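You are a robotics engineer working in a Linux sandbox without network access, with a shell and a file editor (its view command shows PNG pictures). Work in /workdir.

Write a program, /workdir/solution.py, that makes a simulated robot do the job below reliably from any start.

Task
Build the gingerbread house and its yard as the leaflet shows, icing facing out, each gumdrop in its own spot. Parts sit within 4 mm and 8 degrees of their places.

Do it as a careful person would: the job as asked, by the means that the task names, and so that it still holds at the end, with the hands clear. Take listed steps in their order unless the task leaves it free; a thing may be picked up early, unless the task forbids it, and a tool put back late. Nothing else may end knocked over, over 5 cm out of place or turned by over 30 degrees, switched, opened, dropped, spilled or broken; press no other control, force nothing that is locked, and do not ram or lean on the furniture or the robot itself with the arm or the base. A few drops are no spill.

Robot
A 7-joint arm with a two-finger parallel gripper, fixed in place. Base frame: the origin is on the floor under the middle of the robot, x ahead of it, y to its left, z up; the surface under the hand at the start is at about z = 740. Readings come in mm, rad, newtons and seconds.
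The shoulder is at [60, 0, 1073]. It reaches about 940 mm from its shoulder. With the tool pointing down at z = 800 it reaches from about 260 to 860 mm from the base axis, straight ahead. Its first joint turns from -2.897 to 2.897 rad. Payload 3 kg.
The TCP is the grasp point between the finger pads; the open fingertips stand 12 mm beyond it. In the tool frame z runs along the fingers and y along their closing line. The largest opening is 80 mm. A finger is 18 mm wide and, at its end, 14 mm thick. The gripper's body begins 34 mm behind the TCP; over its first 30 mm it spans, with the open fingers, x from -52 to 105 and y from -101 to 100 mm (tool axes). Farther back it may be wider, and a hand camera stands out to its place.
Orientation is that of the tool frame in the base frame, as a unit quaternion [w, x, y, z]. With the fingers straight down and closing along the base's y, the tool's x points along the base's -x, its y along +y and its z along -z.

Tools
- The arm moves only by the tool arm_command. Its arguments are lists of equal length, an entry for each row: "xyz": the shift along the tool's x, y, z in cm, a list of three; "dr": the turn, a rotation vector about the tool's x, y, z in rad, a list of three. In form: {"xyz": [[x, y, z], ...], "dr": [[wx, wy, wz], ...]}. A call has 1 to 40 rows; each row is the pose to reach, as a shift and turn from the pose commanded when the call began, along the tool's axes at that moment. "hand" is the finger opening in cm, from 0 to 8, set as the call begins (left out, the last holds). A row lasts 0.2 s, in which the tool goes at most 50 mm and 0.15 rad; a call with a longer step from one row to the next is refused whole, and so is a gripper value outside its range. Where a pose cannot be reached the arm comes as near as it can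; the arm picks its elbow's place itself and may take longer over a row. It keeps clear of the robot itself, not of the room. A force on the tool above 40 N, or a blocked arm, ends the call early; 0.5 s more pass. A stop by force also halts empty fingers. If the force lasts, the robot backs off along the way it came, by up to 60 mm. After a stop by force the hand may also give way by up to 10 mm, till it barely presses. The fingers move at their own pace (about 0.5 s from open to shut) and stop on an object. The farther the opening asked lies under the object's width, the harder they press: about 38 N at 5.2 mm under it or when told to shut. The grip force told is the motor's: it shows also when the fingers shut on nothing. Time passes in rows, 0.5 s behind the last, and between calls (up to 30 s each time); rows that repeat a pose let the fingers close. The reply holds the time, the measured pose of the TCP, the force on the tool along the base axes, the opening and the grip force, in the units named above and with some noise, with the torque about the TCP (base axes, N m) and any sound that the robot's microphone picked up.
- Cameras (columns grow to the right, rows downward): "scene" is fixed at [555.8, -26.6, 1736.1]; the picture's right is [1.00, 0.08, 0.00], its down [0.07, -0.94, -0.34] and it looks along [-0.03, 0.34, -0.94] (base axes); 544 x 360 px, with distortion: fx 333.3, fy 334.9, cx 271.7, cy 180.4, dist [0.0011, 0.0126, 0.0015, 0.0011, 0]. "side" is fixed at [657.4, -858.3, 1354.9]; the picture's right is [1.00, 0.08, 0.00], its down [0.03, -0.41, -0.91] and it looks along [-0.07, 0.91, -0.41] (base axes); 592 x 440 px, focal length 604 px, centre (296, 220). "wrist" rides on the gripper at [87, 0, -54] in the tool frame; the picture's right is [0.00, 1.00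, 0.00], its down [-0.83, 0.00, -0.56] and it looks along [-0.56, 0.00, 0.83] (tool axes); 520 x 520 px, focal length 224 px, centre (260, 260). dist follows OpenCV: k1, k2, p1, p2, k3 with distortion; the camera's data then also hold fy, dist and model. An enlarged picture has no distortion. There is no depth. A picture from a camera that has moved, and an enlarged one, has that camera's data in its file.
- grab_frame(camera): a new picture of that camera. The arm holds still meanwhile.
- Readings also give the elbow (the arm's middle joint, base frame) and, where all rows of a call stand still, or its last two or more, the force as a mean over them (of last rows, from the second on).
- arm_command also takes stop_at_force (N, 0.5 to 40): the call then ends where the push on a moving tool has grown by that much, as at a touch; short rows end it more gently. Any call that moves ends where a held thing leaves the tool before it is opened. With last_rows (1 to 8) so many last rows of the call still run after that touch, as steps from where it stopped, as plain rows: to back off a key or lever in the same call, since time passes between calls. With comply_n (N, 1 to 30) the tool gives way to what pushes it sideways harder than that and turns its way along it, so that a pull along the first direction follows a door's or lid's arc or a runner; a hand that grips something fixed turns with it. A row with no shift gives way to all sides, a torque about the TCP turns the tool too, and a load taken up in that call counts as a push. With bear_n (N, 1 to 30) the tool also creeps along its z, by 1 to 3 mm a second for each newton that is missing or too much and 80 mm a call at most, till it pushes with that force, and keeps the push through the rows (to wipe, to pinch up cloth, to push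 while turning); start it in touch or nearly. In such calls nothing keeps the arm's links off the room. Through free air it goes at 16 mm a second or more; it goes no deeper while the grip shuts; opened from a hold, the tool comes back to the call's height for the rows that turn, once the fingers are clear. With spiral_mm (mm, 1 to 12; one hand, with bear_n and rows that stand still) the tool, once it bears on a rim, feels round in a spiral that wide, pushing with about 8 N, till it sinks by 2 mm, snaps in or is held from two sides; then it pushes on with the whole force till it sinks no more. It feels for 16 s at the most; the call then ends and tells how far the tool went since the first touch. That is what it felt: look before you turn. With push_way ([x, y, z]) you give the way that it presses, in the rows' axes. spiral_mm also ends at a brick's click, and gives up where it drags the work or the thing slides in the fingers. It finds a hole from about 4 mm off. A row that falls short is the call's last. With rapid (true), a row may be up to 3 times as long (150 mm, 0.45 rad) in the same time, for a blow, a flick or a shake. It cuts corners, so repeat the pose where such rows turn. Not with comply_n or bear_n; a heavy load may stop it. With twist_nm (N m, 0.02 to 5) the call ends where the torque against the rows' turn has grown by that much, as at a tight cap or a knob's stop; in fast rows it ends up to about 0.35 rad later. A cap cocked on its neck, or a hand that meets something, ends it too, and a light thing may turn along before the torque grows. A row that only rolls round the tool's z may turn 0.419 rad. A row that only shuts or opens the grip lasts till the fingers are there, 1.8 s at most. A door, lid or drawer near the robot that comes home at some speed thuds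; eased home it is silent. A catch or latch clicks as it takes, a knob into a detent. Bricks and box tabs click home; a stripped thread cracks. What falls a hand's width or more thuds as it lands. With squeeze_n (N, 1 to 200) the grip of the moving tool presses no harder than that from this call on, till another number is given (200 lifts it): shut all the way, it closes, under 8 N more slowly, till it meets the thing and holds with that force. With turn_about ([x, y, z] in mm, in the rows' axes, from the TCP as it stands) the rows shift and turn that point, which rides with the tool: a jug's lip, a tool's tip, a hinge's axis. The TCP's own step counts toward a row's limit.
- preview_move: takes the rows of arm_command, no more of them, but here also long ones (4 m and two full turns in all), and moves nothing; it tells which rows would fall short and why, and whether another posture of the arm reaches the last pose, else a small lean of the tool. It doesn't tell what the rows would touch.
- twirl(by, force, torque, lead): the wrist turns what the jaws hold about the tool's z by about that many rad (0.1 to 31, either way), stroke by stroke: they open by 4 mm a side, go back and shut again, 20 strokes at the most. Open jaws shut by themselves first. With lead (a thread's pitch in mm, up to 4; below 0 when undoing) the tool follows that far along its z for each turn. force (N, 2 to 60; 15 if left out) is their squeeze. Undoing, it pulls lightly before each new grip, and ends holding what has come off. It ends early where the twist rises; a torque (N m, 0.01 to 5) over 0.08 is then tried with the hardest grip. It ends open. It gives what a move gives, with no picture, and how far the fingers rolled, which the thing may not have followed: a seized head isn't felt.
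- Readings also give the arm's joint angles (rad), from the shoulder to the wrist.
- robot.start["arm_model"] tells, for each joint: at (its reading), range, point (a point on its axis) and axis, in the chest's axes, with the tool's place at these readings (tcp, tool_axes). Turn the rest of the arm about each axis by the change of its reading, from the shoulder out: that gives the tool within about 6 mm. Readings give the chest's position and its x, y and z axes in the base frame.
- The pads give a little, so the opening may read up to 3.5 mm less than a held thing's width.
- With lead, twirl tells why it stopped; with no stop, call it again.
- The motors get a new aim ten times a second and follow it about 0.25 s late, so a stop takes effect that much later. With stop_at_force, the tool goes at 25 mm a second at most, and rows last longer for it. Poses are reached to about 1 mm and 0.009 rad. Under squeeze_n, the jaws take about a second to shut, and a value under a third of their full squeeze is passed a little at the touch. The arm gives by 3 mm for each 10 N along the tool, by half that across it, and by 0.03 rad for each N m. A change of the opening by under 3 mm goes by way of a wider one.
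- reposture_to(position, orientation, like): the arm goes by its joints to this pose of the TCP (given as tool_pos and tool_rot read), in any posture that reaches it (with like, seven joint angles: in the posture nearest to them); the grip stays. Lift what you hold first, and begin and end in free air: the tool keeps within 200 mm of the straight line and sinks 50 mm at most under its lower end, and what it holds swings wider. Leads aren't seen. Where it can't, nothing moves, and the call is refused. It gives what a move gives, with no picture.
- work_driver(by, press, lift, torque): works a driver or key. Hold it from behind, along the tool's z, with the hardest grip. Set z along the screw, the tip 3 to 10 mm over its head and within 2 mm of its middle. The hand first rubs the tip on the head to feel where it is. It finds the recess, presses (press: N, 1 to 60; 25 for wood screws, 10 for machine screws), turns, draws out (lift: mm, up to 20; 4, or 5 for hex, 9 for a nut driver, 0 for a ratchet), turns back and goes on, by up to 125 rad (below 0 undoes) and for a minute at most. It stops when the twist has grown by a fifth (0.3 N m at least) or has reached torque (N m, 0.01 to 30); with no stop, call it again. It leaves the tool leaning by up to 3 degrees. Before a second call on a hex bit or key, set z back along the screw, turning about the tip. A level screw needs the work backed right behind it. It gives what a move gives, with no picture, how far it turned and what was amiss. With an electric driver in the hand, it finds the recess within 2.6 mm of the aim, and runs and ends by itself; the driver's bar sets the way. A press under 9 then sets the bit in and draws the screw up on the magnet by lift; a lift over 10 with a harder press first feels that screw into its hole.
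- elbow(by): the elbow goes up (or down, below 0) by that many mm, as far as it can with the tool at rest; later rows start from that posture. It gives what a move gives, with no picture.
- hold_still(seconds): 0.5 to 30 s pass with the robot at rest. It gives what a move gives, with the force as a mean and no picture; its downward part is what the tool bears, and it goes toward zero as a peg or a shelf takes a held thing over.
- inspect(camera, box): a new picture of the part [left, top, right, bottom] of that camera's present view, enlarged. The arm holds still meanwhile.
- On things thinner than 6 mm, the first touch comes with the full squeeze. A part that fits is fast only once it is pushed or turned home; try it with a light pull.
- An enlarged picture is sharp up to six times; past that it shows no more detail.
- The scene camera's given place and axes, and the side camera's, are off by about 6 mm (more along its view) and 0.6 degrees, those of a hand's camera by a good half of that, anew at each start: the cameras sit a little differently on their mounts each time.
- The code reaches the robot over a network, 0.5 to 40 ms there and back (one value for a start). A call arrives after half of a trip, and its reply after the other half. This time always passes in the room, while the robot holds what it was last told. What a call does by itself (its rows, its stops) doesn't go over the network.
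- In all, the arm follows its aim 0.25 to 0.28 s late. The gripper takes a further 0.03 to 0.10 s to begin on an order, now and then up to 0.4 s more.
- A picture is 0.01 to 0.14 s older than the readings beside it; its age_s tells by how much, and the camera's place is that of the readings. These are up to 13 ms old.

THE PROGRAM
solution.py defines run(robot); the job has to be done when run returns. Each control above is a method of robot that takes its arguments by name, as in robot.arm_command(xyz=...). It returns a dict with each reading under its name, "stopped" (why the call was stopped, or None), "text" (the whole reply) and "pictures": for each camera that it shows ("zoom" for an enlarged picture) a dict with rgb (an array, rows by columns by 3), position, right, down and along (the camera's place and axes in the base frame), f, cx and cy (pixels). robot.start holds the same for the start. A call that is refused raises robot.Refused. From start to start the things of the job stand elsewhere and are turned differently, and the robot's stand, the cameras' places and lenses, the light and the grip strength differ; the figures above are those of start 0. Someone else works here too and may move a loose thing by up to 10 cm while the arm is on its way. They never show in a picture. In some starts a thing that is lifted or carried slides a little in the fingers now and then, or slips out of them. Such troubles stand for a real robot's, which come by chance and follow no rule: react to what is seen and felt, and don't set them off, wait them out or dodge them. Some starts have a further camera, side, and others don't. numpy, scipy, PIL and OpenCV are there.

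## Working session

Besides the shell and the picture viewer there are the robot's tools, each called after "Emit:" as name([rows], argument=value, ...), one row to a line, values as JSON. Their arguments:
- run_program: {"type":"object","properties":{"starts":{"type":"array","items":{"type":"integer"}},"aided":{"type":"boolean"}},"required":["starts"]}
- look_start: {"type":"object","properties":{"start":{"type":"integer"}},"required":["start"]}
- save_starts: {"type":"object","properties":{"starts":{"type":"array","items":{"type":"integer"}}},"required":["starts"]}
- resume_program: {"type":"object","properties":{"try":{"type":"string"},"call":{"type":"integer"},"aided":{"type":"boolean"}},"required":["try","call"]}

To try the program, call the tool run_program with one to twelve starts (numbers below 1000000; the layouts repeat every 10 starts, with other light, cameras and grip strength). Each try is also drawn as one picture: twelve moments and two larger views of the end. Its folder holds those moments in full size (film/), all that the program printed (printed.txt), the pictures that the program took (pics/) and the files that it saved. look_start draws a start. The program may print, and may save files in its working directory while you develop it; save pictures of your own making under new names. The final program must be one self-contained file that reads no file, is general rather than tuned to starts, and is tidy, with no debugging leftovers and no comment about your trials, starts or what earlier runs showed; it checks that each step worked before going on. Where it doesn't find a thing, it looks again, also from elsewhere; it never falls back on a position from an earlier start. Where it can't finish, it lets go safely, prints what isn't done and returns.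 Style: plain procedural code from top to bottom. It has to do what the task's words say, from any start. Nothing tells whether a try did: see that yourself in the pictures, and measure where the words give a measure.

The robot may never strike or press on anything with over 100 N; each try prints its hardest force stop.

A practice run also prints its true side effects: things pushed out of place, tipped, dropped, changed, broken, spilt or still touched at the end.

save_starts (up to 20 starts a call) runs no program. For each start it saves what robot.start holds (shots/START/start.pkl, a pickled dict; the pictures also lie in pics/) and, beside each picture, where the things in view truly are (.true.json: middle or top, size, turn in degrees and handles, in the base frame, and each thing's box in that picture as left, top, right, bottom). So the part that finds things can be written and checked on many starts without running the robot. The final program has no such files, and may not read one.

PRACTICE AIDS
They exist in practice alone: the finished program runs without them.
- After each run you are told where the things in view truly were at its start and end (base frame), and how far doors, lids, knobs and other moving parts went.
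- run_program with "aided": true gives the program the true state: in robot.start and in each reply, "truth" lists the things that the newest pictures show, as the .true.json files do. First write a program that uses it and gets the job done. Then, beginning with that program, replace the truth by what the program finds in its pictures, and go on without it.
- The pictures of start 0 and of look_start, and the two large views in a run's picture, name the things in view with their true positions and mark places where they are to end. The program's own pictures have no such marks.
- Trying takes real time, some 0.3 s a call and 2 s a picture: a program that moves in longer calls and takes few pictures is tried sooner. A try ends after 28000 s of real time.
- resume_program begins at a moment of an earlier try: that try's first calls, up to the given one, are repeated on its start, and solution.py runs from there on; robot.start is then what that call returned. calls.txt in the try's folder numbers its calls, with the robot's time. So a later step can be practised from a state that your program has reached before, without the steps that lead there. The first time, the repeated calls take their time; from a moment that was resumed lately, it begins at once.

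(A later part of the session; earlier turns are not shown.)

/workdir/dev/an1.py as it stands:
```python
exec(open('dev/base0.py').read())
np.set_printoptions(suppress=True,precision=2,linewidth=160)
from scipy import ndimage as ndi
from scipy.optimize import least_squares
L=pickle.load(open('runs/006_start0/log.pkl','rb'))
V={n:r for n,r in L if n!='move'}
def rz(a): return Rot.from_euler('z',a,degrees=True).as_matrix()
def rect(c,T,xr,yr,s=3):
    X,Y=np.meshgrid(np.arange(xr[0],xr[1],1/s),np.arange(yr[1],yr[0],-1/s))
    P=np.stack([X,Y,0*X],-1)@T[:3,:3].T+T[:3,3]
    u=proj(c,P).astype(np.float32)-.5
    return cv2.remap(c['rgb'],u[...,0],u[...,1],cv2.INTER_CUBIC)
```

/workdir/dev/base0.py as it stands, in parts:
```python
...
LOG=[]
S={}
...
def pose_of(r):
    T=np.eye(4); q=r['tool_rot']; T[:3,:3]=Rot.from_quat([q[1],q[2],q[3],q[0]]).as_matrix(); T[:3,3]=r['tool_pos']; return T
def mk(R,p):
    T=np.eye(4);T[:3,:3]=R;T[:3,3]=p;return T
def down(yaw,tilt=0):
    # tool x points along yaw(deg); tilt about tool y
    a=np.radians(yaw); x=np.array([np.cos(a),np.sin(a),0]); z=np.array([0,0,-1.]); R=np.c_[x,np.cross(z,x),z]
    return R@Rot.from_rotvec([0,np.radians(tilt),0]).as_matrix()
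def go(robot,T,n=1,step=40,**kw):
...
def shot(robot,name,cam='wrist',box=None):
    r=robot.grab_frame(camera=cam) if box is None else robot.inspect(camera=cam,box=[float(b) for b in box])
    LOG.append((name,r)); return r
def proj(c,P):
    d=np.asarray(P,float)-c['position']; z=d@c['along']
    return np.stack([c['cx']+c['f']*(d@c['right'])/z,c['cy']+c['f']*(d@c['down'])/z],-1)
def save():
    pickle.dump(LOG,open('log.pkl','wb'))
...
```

View /workdir/v/m.png

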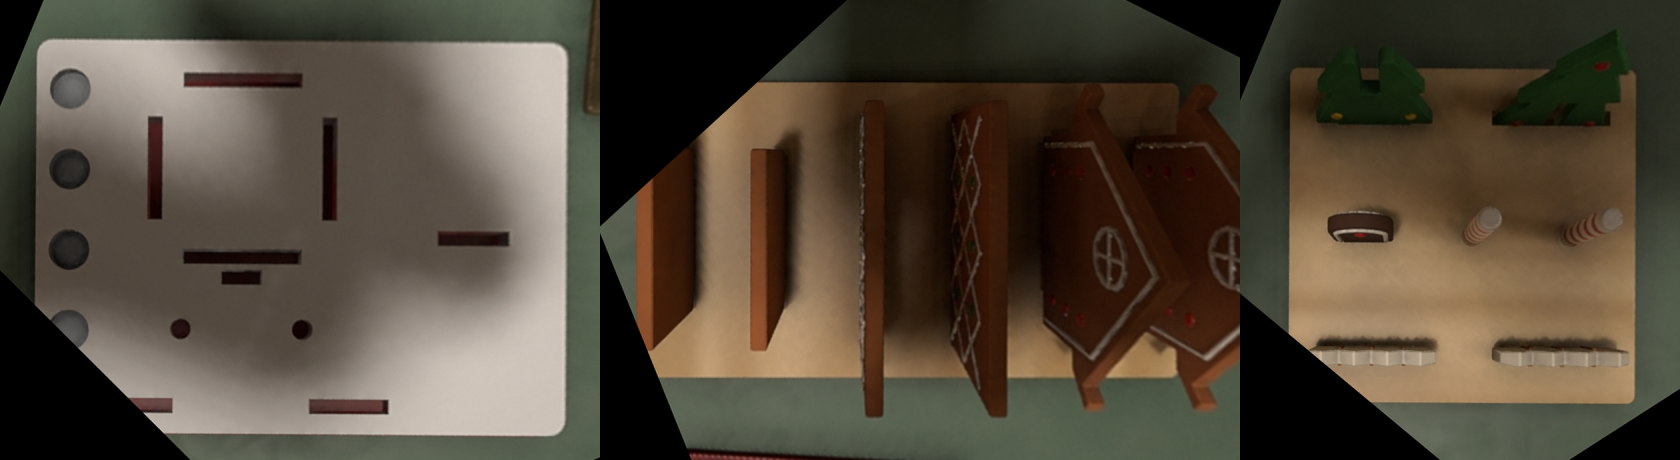

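```bash
cd /workdir; cat >> dev/an1.py <<'E'
def camT(c):
    R=np.c_[c['right'],c['down'],c['along']]; u,_,v=np.linalg.svd(R); return mk(u@v,c['position'])
def ex(v): return mk(Rot.from_rotvec(v[3:]).as_matrix(),v[:3])
def lg(T): return np.r_[T[:3,3],Rot.from_matrix(T[:3,:3]).as_rotvec()]
def ap(T,P): return P@T[:3,:3].T+T[:3,3]
inv=np.linalg.inv
def pj(c,Q): return Q[...,:2]/Q[...,2:]*c['f']+[c['cx'],c['cy']]
def rectpts(x,y,w,h,step=3,m=1.5):
    P=[];N=[]
    for s in (-1,1):
        for t in np.linspace(-1,1,max(2,int(round(w/step/2.01))*2 if False else 2+2*int(w>15)+8*int(w>30)+30*int(w>100))): P.append([x+t*(w/2-m),y+s*h/2,0]);N.append([0,s,0])
        for t in np.linspace(-1,1,2+2*int(h>15)+8*int(h>30)+30*int(h>100)): P.append([x+s*w/2,y+t*(h/2-m),0]);N.append([s,0,0])
    return np.array(P),np.array(N,float)
def circ(x,y,d,n=12):
    a=np.arange(n)*2*np.pi/n;N=np.c_[np.cos(a),np.sin(a),0*a];return N*d/2+[x,y,0],N
def find(c,T,P,N,rng):
    g=cv2.GaussianBlur(c['rgb'].astype(np.float32).mean(2),(0,0),.7)
    u=pj(c,ap(T,P));t=pj(c,ap(T,P+np.cross(N,[0,0,1])*.1))-u;t/=np.linalg.norm(t,axis=1)[:,None]
    n=np.c_[-t[:,1],t[:,0]];n*=np.sign(((pj(c,ap(T,P+N*.1))-u)*n).sum(1))[:,None]
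    s=np.arange(-rng-1,rng+1.01,.5)
    q=u[:,None]+s[None,:,None]*n[:,None]-.5
    pr=ndi.map_coordinates(g,[q[...,1],q[...,0]],order=3,mode='nearest')
    d=pr[:,2:]-pr[:,:-2];k=d[:,1:-1].argmax(1)+1;i=np.arange(len(k))
    a,b,e=d[i,k-1],d[i,k],d[i,k+1]
    o=s[k+1]+.5*np.clip(.5*(a-e)/(a-2*b+e-1e-9),-1,1)
    ok=(b>6)&(b>=a)&(b>=e)&(u.min(1)>5)&(u.max(1)<515)
    return u+o[:,None]*n,n,ok
E
cat > /tmp/a.py <<'E'
exec(open('dev/an1.py').read())
R0=np.array([[0,0,270,200],[-30,77,61,7.8],[-30,-13,61,7.8],[-74.5,32,7.8,53],[14.5,32,7.8,53],[-30,-23.3,21,7.8],[-85,-89,41,7.8],[25,-89,41,7.8],[87,-3,37,7.8]],float)
C0=np.array([[-61,-50,10.8],[1,-50,10.8],[-117,72,21],[-117,31,21],[-117,-10,21],[-117,-51,21]],float)
def model(R,C):
    A=[rectpts(*r,m=10 if r[2]>100 else 2) for r in R]+[circ(*c) for c in C]
    A[0]=(A[0][0],-A[0][1])
    return np.vstack([a[0] for a in A]),np.vstack([a[1] for a in A])
B=mk(rz(-45),[526,258,756])
cs=[];tools=[]
for n,r in L:
    if n=='move': last=r
    if n.startswith('board'): cs.append(r['pictures']['zoom']);tools.append(pose_of(last))
Ts=[inv(camT(c))@B for c in cs]
R,C=R0.copy(),C0.copy()
for rng in (7,4,2,2,2):
    P,N=model(R,C);obs=[]
    for i,c in enumerate(cs):
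        q,n,ok=find(c,Ts[i],P,N,rng);obs.append((q,n,ok))
        f=lambda v:((pj(c,ap(Ts[i]@ex(v),P))-q)*n).sum(1)[ok]
        s=least_squares(f,np.zeros(6),loss='cauchy',f_scale=rng/8,x_scale=[1,1,1,.01,.01,.01]);Ts[i]=Ts[i]@ex(s.x)
    def f(v):
        P,_=model(np.vstack([R0[:1],v[:32].reshape(-1,4)]),v[32:].reshape(-1,3))
        return np.concatenate([((pj(c,ap(T,P))-q)*n).sum(1)[ok] for c,T,(q,n,ok) in zip(cs,Ts,obs)])
    s=least_squares(f,np.r_[R[1:].ravel(),C.ravel()],loss='cauchy',f_scale=rng/8);R[1:]=s.x[:32].reshape(-1,4);C=s.x[32:].reshape(-1,3)
    print(np.median(abs(s.fun)))
print(R,C)
for nm,G,X0 in (('cam',[camT(c) for c in cs],np.eye(4)),('tool',tools,inv(tools[0])@camT(cs[0]))):
    def f(v):
        o=[]
        for g,T in zip(G,Ts):
            T=T.copy();T[:3,3]*=1+v[12]
            a=B@ex(v[6:12])@inv(T)@inv(X0@ex(v[:6]))
            o.append(np.r_[g[:3,3]-a[:3,3],Rot.from_matrix(g[:3,:3]@a[:3,:3].T).as_rotvec()*200])
        return np.ravel(o)
    s=least_squares(f,np.zeros(13));print(nm,s.x*np.r_[1,1,1,1e3,1e3,1e3,1,1,1,1e3,1e3,1e3,1e3]);e=s.fun.reshape(-1,6)*[1,1,1,5,5,5];print(e,e.std(0))
    if nm=='tool': print((X0@ex(s.x[:6]))[:3,3]);print(np.array([g[:3,3] for g in G])-e[:,:3])
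E
python3 /tmp/a.py
```

```text
Traceback (most recent call last):
  File "/tmp/a.py", line 24, in <module>
    s=least_squares(f,np.r_[R[1:].ravel(),C.ravel()],loss='cauchy',f_scale=rng/8);R[1:]=s.x[:32].reshape(-1,4);C=s.x[32:].reshape(-1,3)
  File "/tmp/a.py", line 23, in f
    return np.concatenate([((pj(c,ap(T,P))-q)*n).sum(1)[ok] for c,T,(q,n,ok) in zip(cs,Ts,obs)])
                             ~~~~~~~~~~~~~^~
ValueError: operands could not be broadcast together with shapes (408,2) (448,2) 
```

```bash
cd /workdir; sed -i 's/w>15/w>5/; s/h>15/h>5/' dev/an1.py; sed -i 's/for rng in (7,4,2,2,2)/for rng in (8,8,5,4,2,2,2,2)/; s/^    def f(v):\n        P,_/XX/' /tmp/a.py; python3 - <<'E'
s=open('/tmp/a.py').read().replace("    def f(v):\n        P,_","    if rng>3: continue\n    def f(v):\n        P,_").replace("loss='cauchy',f_scale=rng/8);R","loss='soft_l1',f_scale=rng/8);R")
open('/tmp/a.py','w').write(s)
E
python3 /tmp/a.py 2>&1 | tail -75
```

```text
Traceback (most recent call last):
  File "/tmp/a.py", line 25, in <module>
    s=least_squares(f,np.r_[R[1:].ravel(),C.ravel()],loss='soft_l1',f_scale=rng/8);R[1:]=s.x[:32].reshape(-1,4);C=s.x[32:].reshape(-1,3)
  File "/tmp/a.py", line 24, in f
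    return np.concatenate([((pj(c,ap(T,P))-q)*n).sum(1)[ok] for c,T,(q,n,ok) in zip(cs,Ts,obs)])
                             ~~~~~~~~~~~~~^~
ValueError: operands could not be broadcast together with shapes (460,2) (480,2) 
```

```bash
cd /workdir; python3 - <<'E'
s=open('/tmp/a.py').read()
s=s.replace("    s=least_squares(f,np.r_[R[1:].ravel(),C.ravel()],loss='soft_l1',f_scale=rng/8);","    v0=np.r_[R[1:].ravel(),C.ravel()];s=least_squares(lambda v:np.r_[f(v+v0),v*.01],v0*0,loss='soft_l1',f_scale=rng/8,bounds=(-1,1));s.x=s.x+v0;")
open('/tmp/a.py','w').write(s)
E
python3 /tmp/a.py 2>&1 | tail -75 | cut -c1-160
```

```text
0.11648871915447603
0.07223855154335385
0.06999748140883397
0.06967561028521699
[[  0.     0.   270.   200.  ]
 [-29.85  76.93  60.27   7.29]
 [-29.82 -13.03  60.32   7.36]
 [-74.32  31.96   7.41  52.31]
 [ 14.62  31.93   7.27  52.26]
 [-29.86 -23.53  20.3    7.34]
 [-84.81 -88.99  40.5    7.46]
 [ 25.07 -88.91  40.27   7.4 ]
 [ 87.94  -3.06  36.18   7.28]] [[ -60.81  -50.     10.29]
 [   1.15  -49.99   10.27]
 [-117.8    71.93   20.64]
 [-117.81   30.97   20.67]
 [-117.81  -10.03   20.68]
 [-117.77  -51.     20.62]]
cam [ 2.73  2.93 -1.89 -1.91  2.55 -2.85 -0.07  3.49 -0.79 -1.05 -2.6  -3.61 -0.99]
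[[-0.13 -0.03 -0.02  0.35 -0.69 -0.24]
 [-0.01 -0.18 -0.01  0.15 -0.06  0.09]
 [ 0.01  0.13  0.03  0.82 -0.58 -0.04]
 [ 0.19  0.1   0.11  0.02  0.04 -0.1 ]
 [ 0.11  0.08  0.03  0.35  0.8   0.47]
 [ 0.17  0.07  0.25  0.12  0.21  0.61]
 [-0.3  -0.13  0.02  0.09 -0.38 -0.03]
 [ 0.03  0.05 -0.02  0.03  0.7  -0.16]
 [-0.05  0.07  0.08 -0.72 -0.33  0.07]
 [ 0.06 -0.02 -0.05 -0.14  0.16  0.44]
 [-0.02  0.39  0.11 -0.37  0.55 -0.5 ]
 [ 0.15 -0.2  -0.15  0.27  0.31  0.4 ]
 [ 0.04 -0.19  0.09  0.81  0.95  0.22]
 [-0.18  0.04 -0.27 -0.29 -1.29 -1.35]
 [ 0.08 -0.12 -0.21 -0.46 -0.56  0.37]
 [-0.15 -0.04  0.02 -0.39  0.99  0.65]] [0.13 0.15 0.13 0.42 0.64 0.48]
tool [ 2.43  2.98 -2.45 -1.52  2.82 -2.25 -0.09  3.25 -0.25 -0.18 -2.59 -3.9  -0.93]
[[-0.08 -0.05 -0.08  0.29  0.31 -0.29]
 [ 0.06  0.01 -0.09  0.19 -0.28 -0.14]
 [ 0.03 -0.13  0.13  1.06 -1.35 -0.05]
 [ 0.03 -0.09 -0.11 -0.26  0.3  -0.72]
 [ 0.09  0.02  0.05  1.65  0.17  0.55]
 [ 0.09  0.09  0.07 -0.91  0.91 -0.05]
 [-0.2  -0.13 -0.11  0.02 -0.29  0.66]
 [-0.14 -0.08 -0.14 -0.2  -0.05 -0.83]
 [ 0.07  0.14  0.14 -1.29 -0.22  0.47]
 [-0.1   0.26 -0.04 -0.39 -0.43  1.19]
 [ 0.18  0.29 -0.02 -0.34 -0.36 -1.11]
 [ 0.14 -0.27  0.19  0.22  0.59  1.12]
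 [-0.02 -0.09  0.31  0.33  1.33  0.17]
 [ 0.   -0.17 -0.08  0.03 -1.41 -0.71]
 [-0.09  0.21 -0.33 -0.24  0.23 -0.45]
 [-0.06 -0.01  0.1   0.24  1.08  0.26]] [0.1  0.16 0.15 0.67 0.74 0.66]
[ 85.23   2.74 -57.13]
[[553.48 256.15 951.28]
 [553.44 252.89 947.99]
 [565.77 267.43 936.87]
 [540.47 252.59 944.61]
 [571.71 164.38 944.85]
 [550.51 218.11 920.73]
 [503.8  192.03 986.41]
 [569.14 199.98 916.64]
 [591.83 281.76 995.06]
 [583.3  289.14 955.94]
 [476.02 263.21 982.12]
 [560.76 282.47 939.61]
 [565.12 286.79 914.89]
 [506.5  302.37 947.68]
 [573.19 320.59 931.33]
 [649.26 254.11 943.8 ]]
```

```bash
cd /workdir; cat > /tmp/b.py <<'E'
exec(open('dev/an1.py').read())
X=ex(np.array([2.73,2.93,-1.89,-1.91e-3,2.55e-3,-2.85e-3]))
def fix(c):
    T=camT(c)@X; return dict(c,position=T[:3,3],right=T[:3,0],down=T[:3,1],along=T[:3,2])
rows=[]
for nm in ('yr180','yr130','yr220'):
    c=fix(V[nm]['pictures']['zoom']);r=[]
    for p,w in (([809,181,806],15),([841,143,806],15),([731,181,786],35),([823,258,820],25)):
        im=rect(c,mk(rz(-50),p),(-w,w),(-15,15),5); im[75,::3]=255; im[::3,w*5]=255; r.append(im)
    c=fix(V[{'yr180':'hr180','yr130':'hr138','yr220':'hr228'}[nm]]['pictures']['zoom'])
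    im=rect(c,mk(rz(-42),[337,437,810]),(-50,50),(-15,15),5); im[75,::3]=255; im[::3,[45,250,455]]=255; r.append(im)
    rows.append(np.hstack(r))
cv2.imwrite('v/m.png',np.vstack(rows)[...,::-1])
E
python3 /tmp/b.py
```

```text
(no output)
```

View /workdir/v/m.png

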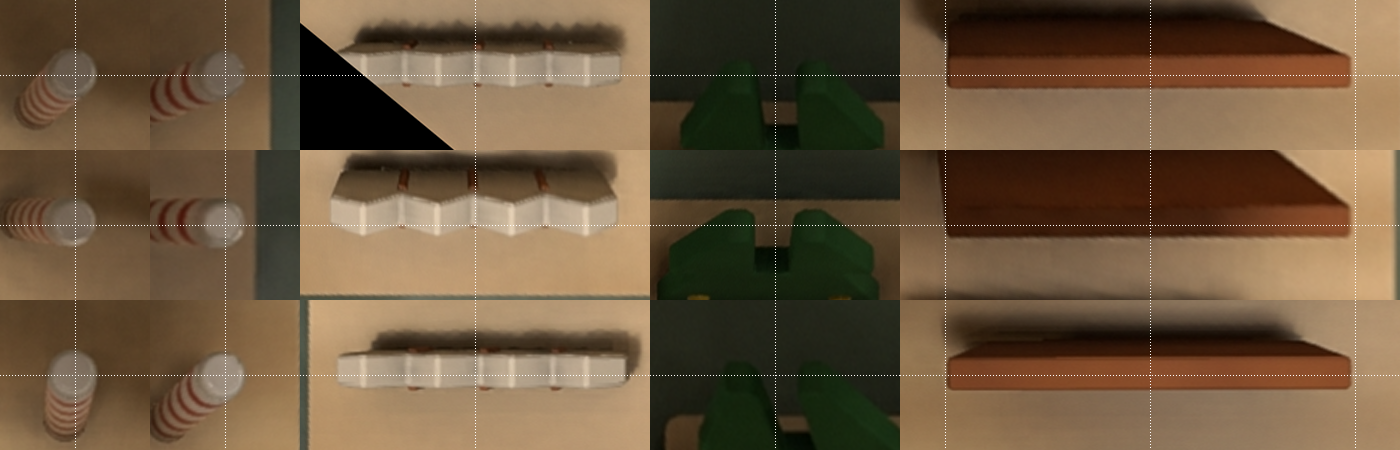

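```bash
cd /workdir; cat dev/base0.py > solution.py; cat >> solution.py <<'E'
def run(robot):
    S['r']=robot.start
    side=robot.start['pictures']['side']
    tr={t['name']:t for t in robot.start['truth']}
    for nm in ['gable cookie','roof cookie','side wall cookie','door cookie','fence cookie','peppermint stick','forked tree cookie','pointed tree cookie','candy chimney','red gumdrop']:
        t=tr[nm]; yaw=(t['yaw']-90)%180+90
        if nm=='red gumdrop': yaw=180
        p=np.array([*t['centre'][:2],t['foot_top_z'][1]-(16 if nm[0] in 'gp' or 'tree' in nm else 8)])
        op=2.4 if t['size'][1]<15 else 4
        G=mk(down(yaw),p)
        go(robot,mk(down(yaw),[p[0],p[1],1000]),hand=op)
        go(robot,mk(down(yaw),p+[0,0,35]),2)
        go(robot,G,step=15,stop_at_force=8)
        S['r']=robot.arm_command(xyz=[[0,0,0]]*2,dr=[[0,0,0]]*2,hand=0)
        print('GRIP',nm,S['r']['width'],S['r']['grip_force'],S['r']['ft_force'],S['r']['ft_torque'])
        G=pose_of(S['r']); LOG.append(('grasp '+nm,(G,t)))
        go(robot,mk(G[:3,:3],G[:3,3]+[0,0,25]),step=8)
        go(robot,mk(G[:3,:3],[p[0],p[1],1000]))
        q=np.array([520,0,1000.]); v=q-side['position']
        y2=(np.degrees(np.arctan2(v[1],v[0]))+90-90)%180+90
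        q[2]=p[2]+130
        go(robot,mk(down(y2),[520,0,1000.]))
        go(robot,mk(down(y2),q))
        u=proj(side,q-p+t['centre']); h=38
        shot(robot,'side '+nm,'side',[u[0]-h*1.345,u[1]-h,u[0]+h*1.345,u[1]+h])
        shot(robot,'wrist '+nm,box=[140,180,380,420])
        go(robot,mk(down(y2),[520,0,1000.]))
        go(robot,mk(G[:3,:3],[p[0],p[1],1000]))
        go(robot,mk(G[:3,:3],G[:3,3]+[0,0,14]),2)
        go(robot,G,step=3,stop_at_force=8)
        print('BACK',nm,S['r']['text'].replace('\n','; ')[:330])
        S['r']=robot.arm_command(xyz=[[0,0,0]]*2,dr=[[0,0,0]]*2,hand=op)
        go(robot,mk(G[:3,:3],[p[0],p[1],1000]))
    save()
    print('.'*1500)
E
```

```text
(no output)
```

Emit:
run_program(starts=[3], aided=true)

```text
start 3: the program ran to its end; ended at 258 s after 180 calls; force stops 0; side effects: none; picture: runs/007_start3/film.png
truly, at the start (base frame, mm): snow board middle [535.0, 147.0, 748.0], turned -42.0 degrees; side wall cookie middle [274.0, 279.0, 778.0], turned -38.0 degrees; gable cookie middle [387.0, 424.0, 803.0], turned -38.0 degrees; roof cookie middle [330.0, 351.0, 786.0], turned -38.0 degrees; fence cookie middle [668.0, -9.0, 766.0], turned -44.0 degrees; peppermint stick middle [746.0, -2.0, 776.0], turned -44.0 degrees; side wall cookie middle [302.0, 315.0, 778.0], turned -38.0 degrees; gable cookie middle [415.0, 460.0, 803.0], turned -38.0 degrees; roof cookie middle [359.0, 387.0, 786.0], turned -38.0 degrees; fence cookie middle [732.0, -72.0, 766.0], turned -44.0 degrees; peppermint stick middle [781.0, -37.0, 776.0], turned -44.0 degrees; door cookie middle [707.0, 37.0, 773.0], turned -44.0 degrees; forked tree cookie middle [752.0, 76.0, 783.0], turned -44.0 degrees; pointed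 tree cookie middle [816.0, 13.0, 790.0], turned -44.0 degrees; candy chimney middle [865.0, -129.0, 760.0], turned -169.0 degrees; red gumdrop middle [522.0, -42.0, 751.0], turned -143.0 degrees
truly, at the end (base frame, mm): snow board middle [535.0, 147.0, 748.0], turned -42.0 degrees; side wall cookie middle [274.0, 279.0, 778.0], turned -38.0 degrees; gable cookie middle [387.0, 424.0, 803.0], turned -38.0 degrees; roof cookie middle [328.0, 349.0, 787.0], turned -38.0 degrees; fence cookie middle [669.0, -10.0, 766.0], turned -45.0 degrees; peppermint stick middle [746.0, -3.0, 776.0], turned -45.0 degrees; side wall cookie middle [302.0, 315.0, 778.0], turned -38.0 degrees; gable cookie middle [415.0, 461.0, 803.0], turned -38.0 degrees; roof cookie middle [345.0, 371.0, 789.0], turned -38.0 degrees; fence cookie middle [733.0, -73.0, 766.0], turned -44.0 degrees; peppermint stick middle [782.0, -37.0, 776.0], turned -61.0 degrees; door cookie middle [707.0, 36.0, 773.0], turned -45.0 degrees; forked tree cookie middle [753.0, 75.0, 783.0], turned -44.0 degrees; pointed tree cookie middle [817.0, 12.0, 790.0], turned -45.0 degrees; candy chimney middle [865.0, -129.0, 760.0], turned -169.0 degrees; red gumdrop middle [521.0, -44.0, 751.0], turned -145.0 degrees
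096]
go [524. -43. 767.] err [-1.1   2.   -1.21] [-0.     0.004  0.002] None [-0.073, 0.422, -0.012, 2.466, 0.009, 0.264, -0.093]
go [524. -43. 767.] err [ 1.3   0.4  -0.09] [-0.004 -0.002  0.002] None [-0.086, 0.421, -0.005, 2.478, 0.016, 0.246, -0.105]
go [524. -43. 753.] err [ 0.8  -0.7   0.11] [-0.006 -0.004  0.002] stopped in row 6: the force on the tool changed by as much as was asked; the commanded pose now lies on the row's line, as far along as the tool got [-0.089, 0.466, -0.002, 2.463, 0.017, 0.216, -0.108]
BACK red gumdrop time_s: 254.2; tool_pos: [522.8, -43.8, 753.1]; tool_rot: [-0.001, 0.0, 1.0, 0.002]; ft_force: [0.6, 1.1, 0.0]; ft_torque: [0.03, 0.0, 0.01]; width: 18.3; grip_force: 39.1; joint angles: [-0.089, 0.466, -0.002, 2.463, 0.017, 0.216, -0.108]; elbow: [275.8, -20.2, 1319.0]; joints allow a turn about the tool's z of: [2.967, -4.363]
go [ 522.  -42. 1000.] err [0.59 1.   0.6 ] [-0.     0.     0.002] None [-0.075, -0.154, -0.012, 2.445, -0.005, 0.855, -0.082]
.........................................................................................................................................................................................................................................................................................................................................................................................................................................................................................................................................................................................................................................................................................................................................................................................................................................................................................................................................................................................................................................................................................................................................................................................................................................................................................................................................................................................................................................................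...................................................................................................
```

```bash
cd /workdir; grep -B1 -E '^(GRIP|BACK)' runs/007_start3/printed.txt | grep -v '^--' | cut -c1-210
```

```text
go [415. 460. 844.] err [-0.11  1.48 -0.5 ] [ 0.0012 -0.0025  0.0012] None [0.721, 0.454, 0.19, 2.096, -0.152, 0.606, 1.682]
GRIP gable cookie 6.5 39.7 [0.0, -0.6, 0.7] [0.0, 0.02, 0.01]
go [416. 461. 844.] err [ 0.83 -0.89 -0.2 ] [-0.0013 -0.0038  0.0089] None [0.738, 0.45, 0.175, 2.1, -0.145, 0.604, 1.679]
BACK gable cookie time_s: 23.7; tool_pos: [414.8, 460.8, 844.7]; tool_rot: [0.003, 0.326, 0.945, -0.002]; ft_force: [0.9, -1.8, -0.6]; ft_torque: [-0.12, -0.14, 0.0]; width: 6.5; grip_force: 39.4; joint angles:
go [359. 387. 819.] err [ 0.06  1.86 -6.2 ] [-0.0089 -0.0012 -0.0033] stopped in row 4: the force on the tool changed by as much as was asked; the commanded pose now lies on the row's line, as far along as the 
GRIP roof cookie 6.1 39.1 [-1.0, 0.1, 0.9] [-0.02, 0.01, -0.03]
go [360. 388. 825.] err [ -0.73   1.83 -15.08] [-0.0025 -0.0012 -0.    ] stopped in row 3: the force on the tool changed by as much as was asked; the commanded pose now lies on the row's line, as far along as t
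BACK roof cookie time_s: 48.5; tool_pos: [361.6, 389.3, 840.4]; tool_rot: [0.003, 0.324, 0.946, 0.005]; ft_force: [-0.5, 0.3, 1.7]; ft_torque: [-0.01, 0.0, -0.02]; width: 6.3; grip_force: 39.4; joint angles: [0
go [302. 315. 802.] err [0.49 0.63 1.3 ] [ 0.0006 -0.0044  0.003 ] None [0.637, 0.218, 0.229, 2.709, -0.239, 0.225, 1.759]
GRIP side wall cookie 6.4 39.3 [-0.2, 0.5, -0.1] [0.0, 0.01, 0.0]
go [302. 316. 801.] err [ 0.   -0.14 -7.4 ] [0.0025 0.0012 0.0063] stopped in row 4: the force on the tool changed by as much as was asked; the commanded pose now lies on the row's line, as far along as the too
BACK side wall cookie time_s: 73.7; tool_pos: [301.9, 315.6, 808.2]; tool_rot: [0.0, 0.329, 0.944, -0.001]; ft_force: [-0.8, -0.4, -0.3]; ft_torque: [-0.02, 0.0, -0.01]; width: 6.4; grip_force: 39.1; joint angl
go [707.  37. 791.] err [-0.65  0.63  2.  ] [ 0.0022 -0.0052  0.0027] None [0.124, 0.712, -0.068, 1.805, 0.07, 0.625, 0.787]
GRIP door cookie 6.4 38.4 [0.0, -1.3, 1.3] [-0.01, 0.0, -0.01]
go [708.  37. 789.] err [-1.11  0.74 -8.  ] [-0.003   0.0034  0.    ] stopped in row 5: the force on the tool changed by as much as was asked; the commanded pose now lies on the row's line, as far along as the 
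BACK door cookie time_s: 100.8; tool_pos: [709.2, 36.7, 797.1]; tool_rot: [0.001, 0.376, 0.927, 0.0]; ft_force: [-0.4, 0.4, 0.1]; ft_torque: [0.03, -0.01, 0.03]; width: 6.4; grip_force: 38.9; joint angles: [0.1
go [732. -72. 778.] err [ 2.81  0.9  -0.2 ] [ 0.0019 -0.0007  0.0009] None [-0.012, 0.799, -0.101, 1.674, 0.113, 0.675, 0.599]
GRIP fence cookie 6.5 39.3 [0.0, -0.3, 0.0] [0.03, -0.03, 0.01]
go [731. -69. 778.] err [-1.32 -1.37 -0.2 ] [-0.0019  0.0008  0.    ] None [-0.019, 0.798, -0.094, 1.677, 0.11, 0.672, 0.599]
BACK fence cookie time_s: 127.0; tool_pos: [730.6, -71.3, 778.4]; tool_rot: [0.0, 0.375, 0.927, 0.0]; ft_force: [0.9, 1.3, 0.9]; ft_torque: [0.04, 0.0, 0.0]; width: 6.5; grip_force: 39.4; joint angles: [-0.019,
go [781. -37. 790.] err [-0.27 -0.57 -9.6 ] [-0.0045 -0.0004  0.0009] stopped in row 3: the force on the tool changed by as much as was asked; the commanded pose now lies on the row's line, as far along as the 
GRIP peppermint stick 8.9 38.9 [0.6, 1.0, 0.0] [0.03, -0.01, 0.01]
go [781. -38. 800.] err [-0.    0.43 -3.4 ] [-0.0048  0.0041  0.0045] stopped in row 6: the force on the tool changed by as much as was asked; the commanded pose now lies on the row's line, as far along as the 
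BACK peppermint stick time_s: 152.2; tool_pos: [781.2, -37.2, 803.0]; tool_rot: [-0.001, 0.377, 0.926, 0.004]; ft_force: [-0.6, 0.4, 0.3]; ft_torque: [-0.01, 0.03, 0.02]; width: 8.8; grip_force: 38.8; joint ang
go [752.  76. 804.] err [0.64 0.08 0.3 ] [-0.0011  0.0026 -0.001 ] None [0.162, 0.803, -0.061, 1.583, 0.07, 0.759, 0.834]
GRIP forked tree cookie 6.8 39.0 [-0.3, -0.2, 0.7] [0.0, 0.0, 0.01]
go [752.  77. 804.] err [-0.5  0.2 -0. ] [0.0026 0.0011 0.0037] None [0.159, 0.806, -0.056, 1.578, 0.061, 0.764, 0.846]
BACK forked tree cookie time_s: 177.6; tool_pos: [752.1, 76.4, 803.8]; tool_rot: [-0.002, 0.376, 0.927, 0.0]; ft_force: [0.1, -0.5, 1.5]; ft_torque: [0.0, 0.02, -0.03]; width: 6.8; grip_force: 39.0; joint angle
go [816.  13. 818.] err [-0.79  0.76 -1.3 ] [ 0.0007  0.0019 -0.001 ] None [0.068, 0.981, -0.075, 1.204, 0.079, 0.96, 0.747]
GRIP pointed tree cookie 6.7 38.8 [0.4, -0.5, -0.1] [-0.04, -0.03, -0.02]
go [817.  13. 819.] err [  0.75  -1.13 -10.2 ] [ 0.0011 -0.0026  0.0019] stopped in row 5: the force on the tool changed by as much as was asked; the commanded pose now lies on the row's line, as far along as t
BACK pointed tree cookie time_s: 202.3; tool_pos: [815.7, 12.7, 829.4]; tool_rot: [0.0, 0.375, 0.927, -0.001]; ft_force: [0.1, -0.1, 1.3]; ft_torque: [0.05, 0.03, -0.05]; width: 6.6; grip_force: 39.2; joint ang
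go [ 865. -129.  773.] err [  5.97   9.11 -58.9 ] [ 0.0042 -0.0016  0.0559] None [-0.152, 1.398, 0.009, 0.403, -0.01, 1.339, -0.284]
GRIP candy chimney 0.0 30.2 [0.1, 0.5, 0.1] [0.02, 0.0, 0.01]
go [ 857. -121.  832.] err [ 1.99 -1.24  0.5 ] [-0.0019 -0.0021  0.    ] None [-0.15, 1.274, -0.007, 0.634, 0.007, 1.23, -0.29]
BACK candy chimney time_s: 229.0; tool_pos: [855.5, -122.7, 831.3]; tool_rot: [0.002, -0.068, 0.998, -0.001]; ft_force: [0.1, 0.0, -0.4]; ft_torque: [0.0, -0.03, 0.03]; width: 0.0; grip_force: 29.9; joint angle
go [522. -42. 753.] err [-1.7 -1.1 -0.1] [ 0.002  0.006 -0.002] None [-0.08, 0.466, -0.009, 2.457, 0.007, 0.223, -0.098]
GRIP red gumdrop 18.3 38.6 [0.0, 0.3, 0.1] [-0.02, 0.03, 0.0]
go [524. -43. 753.] err [ 0.8  -0.7   0.11] [-0.006 -0.004  0.002] stopped in row 6: the force on the tool changed by as much as was asked; the commanded pose now lies on the row's line, as far along as the too
BACK red gumdrop time_s: 254.2; tool_pos: [522.8, -43.8, 753.1]; tool_rot: [-0.001, 0.0, 1.0, 0.002]; ft_force: [0.6, 1.1, 0.0]; ft_torque: [0.03, 0.0, 0.01]; width: 18.3; grip_force: 39.1; joint angles: [-0.08
```

```bash
cd /workdir; cat > /tmp/b.py <<'E'
exec(open('dev/an1.py').read())
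L=pickle.load(open('runs/007_start3/log.pkl','rb'))
ims=[];w=[]
for n,r in L:
    if n=='move': last=r
    if n.startswith('grasp'): G,t=r
    if n.startswith('side ') and 'chim' not in n:
        P=mk(rz(t['yaw']),[*t['centre'][:2],t['foot_top_z'][0]])
        if 'gum' in n: P[:3,:3]=np.eye(3)
        T=pose_of(last)@inv(G)@P; c=r['pictures']['zoom']
        if (c['position']-T[:3,3])@T[:3,1]>0: T=T@mk(rz(180),[0,0,0])
        T=T@mk(Rot.from_euler('x',90,degrees=True).as_matrix(),[0,-3.5 if t['size'][1]==7 else 0,0])
        W=int(t['size'][0]/20+1.6)*10
        im=rect(c,T,(-W,W),(-20,130),4)
        pickle.dump((c,T),open('/tmp/%s.pkl'%n.split()[1],'wb'))
        im=cv2.convertScaleAbs(im,alpha=1.5)
        im[::40,::4]=255;im[::4,::40]=255;im[520,::2]=255;im[::2,W*4]=255
        if 'roof' not in n: ims.append(im)
    if n.startswith('wrist ') and 'chim' not in n: w.append(r['pictures']['zoom']['rgb'][:,150:370])
a=np.hstack(ims);b=np.hstack(w);W=max(a.shape[1],b.shape[1])
pad=lambda a:np.pad(a,((0,0),(0,W-a.shape[1]),(0,0)))
o=np.vstack([pad(a),pad(b)]);print(o.shape)
cv2.imwrite('v/m.png',o[...,::-1])
E
python3 /tmp/b.py
```

```text
(1120, 2560, 3)
```

View /workdir/v/m.png

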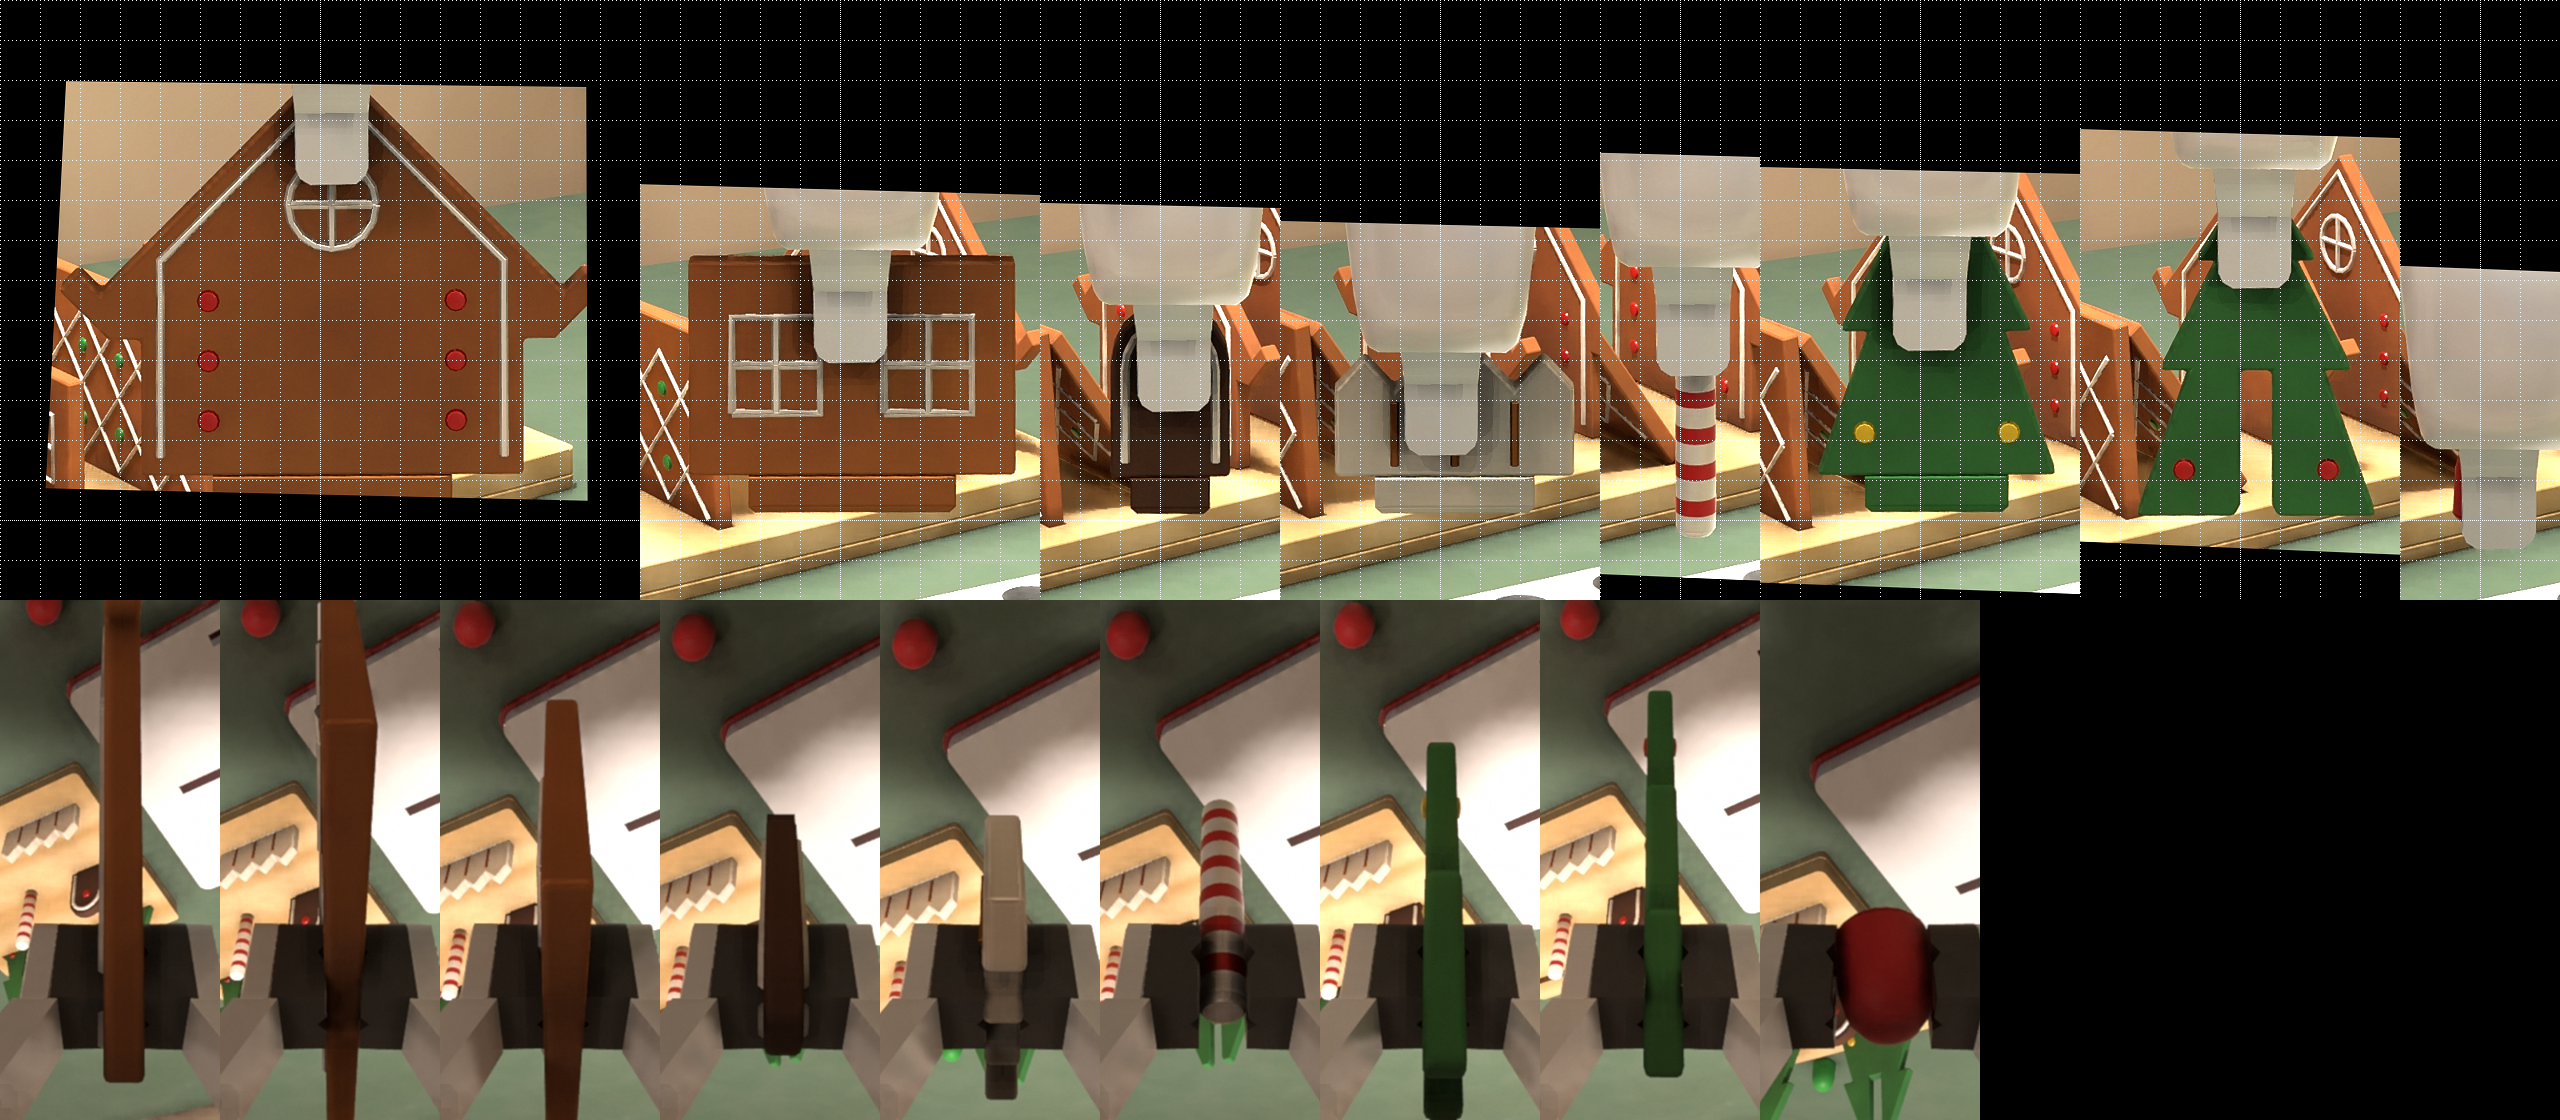

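```bash
cd /workdir; cat dev/base0.py > solution.py; cat >> solution.py <<'E'
def run(robot):
    S['r']=robot.start
    C=pose_of(robot.start); out=open('o.txt','w')
    def to(T,tag,step=40,hold=1,**kw):
        nonlocal C
        D=np.linalg.inv(C)@T
        w=Rot.from_matrix(D[:3,:3]).as_rotvec(); d=D[:3,3]
        k=int(max(np.linalg.norm(d)/step,np.linalg.norm(w)/0.13))+1
        s=[(i+1)/k for i in range(k)]+[1]*hold
        r=robot.arm_command(xyz=[(d*a/10).tolist() for a in s],dr=[(w*a).tolist() for a in s],**kw)
        C=T.copy(); M=pose_of(r)
        print(tag,(M[:3,3]-C[:3,3]).round(1),(Rot.from_matrix(M[:3,:3]@C[:3,:3].T).as_rotvec()*1000).round(0),r['tool_pos'],file=out)
        LOG.append((tag,(C,M)))
    def by(d,**kw): to(mk(C[:3,:3],C[:3,3]+d),str(d)+str(list(kw.values())),**kw)
    for p,yaw in (([730,-70,950],136),([300,400,950],213.3)):
        to(mk(down(yaw),p),'far')
        by([0,0,0]);by([0,0,0],hold=5)
        for i in range(2): by([0,0,-35],step=15,stop_at_force=8); by([0,0,35])
        for d in (12,6,3,1.5):
            by([0,0,-d],stop_at_force=8); by([0,0,d])
        by([0,0,-12],step=1,stop_at_force=8); by([0,0,12],step=1)
        for i in range(4): by([.4,0,0])
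        for i in range(4): by([-.4,0,0])
        for i in range(4): by([0,.4,0])
        for i in range(4): by([0,-.4,0])
    save()
E
```

```text
(no output)
```

Emit:
run_program(starts=[3], aided=true)

```text
start 3: the program ran to its end; ended at 83 s after 66 calls; force stops 0; side effects: none; picture: runs/008_start3/film.png
truly, at the start (base frame, mm): snow board middle [535.0, 147.0, 748.0], turned -42.0 degrees; side wall cookie middle [274.0, 279.0, 778.0], turned -38.0 degrees; gable cookie middle [387.0, 424.0, 803.0], turned -38.0 degrees; roof cookie middle [330.0, 351.0, 786.0], turned -38.0 degrees; fence cookie middle [668.0, -9.0, 766.0], turned -44.0 degrees; peppermint stick middle [746.0, -2.0, 776.0], turned -44.0 degrees; side wall cookie middle [302.0, 315.0, 778.0], turned -38.0 degrees; gable cookie middle [415.0, 460.0, 803.0], turned -38.0 degrees; roof cookie middle [359.0, 387.0, 786.0], turned -38.0 degrees; fence cookie middle [732.0, -72.0, 766.0], turned -44.0 degrees; peppermint stick middle [781.0, -37.0, 776.0], turned -44.0 degrees; door cookie middle [707.0, 37.0, 773.0], turned -44.0 degrees; forked tree cookie middle [752.0, 76.0, 783.0], turned -44.0 degrees; pointed tree cookie middle [816.0, 13.0, 790.0], turned -44.0 degrees; candy chimney middle [865.0, -129.0, 760.0], turned -169.0 degrees; red gumdrop middle [522.0, -42.0, 751.0], turned -143.0 degrees
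truly, at the end (base frame, mm): snow board middle [535.0, 147.0, 748.0], turned -42.0 degrees; side wall cookie middle [274.0, 279.0, 778.0], turned -38.0 degrees; gable cookie middle [387.0, 424.0, 803.0], turned -38.0 degrees; roof cookie middle [330.0, 351.0, 786.0], turned -38.0 degrees; fence cookie middle [668.0, -9.0, 766.0], turned -44.0 degrees; peppermint stick middle [746.0, -2.0, 776.0], turned -44.0 degrees; side wall cookie middle [302.0, 315.0, 778.0], turned -38.0 degrees; gable cookie middle [415.0, 460.0, 803.0], turned -38.0 degrees; roof cookie middle [359.0, 387.0, 786.0], turned -38.0 degrees; fence cookie middle [732.0, -72.0, 766.0], turned -44.0 degrees; peppermint stick middle [781.0, -37.0, 776.0], turned -44.0 degrees; door cookie middle [707.0, 37.0, 773.0], turned -44.0 degrees; forked tree cookie middle [752.0, 76.0, 783.0], turned -44.0 degrees; pointed tree cookie middle [816.0, 13.0, 790.0], turned -44.0 degrees; candy chimney middle [865.0, -129.0, 760.0], turned -169.0 degrees; red gumdrop middle [522.0, -42.0, 751.0], turned -143.0 degrees
```

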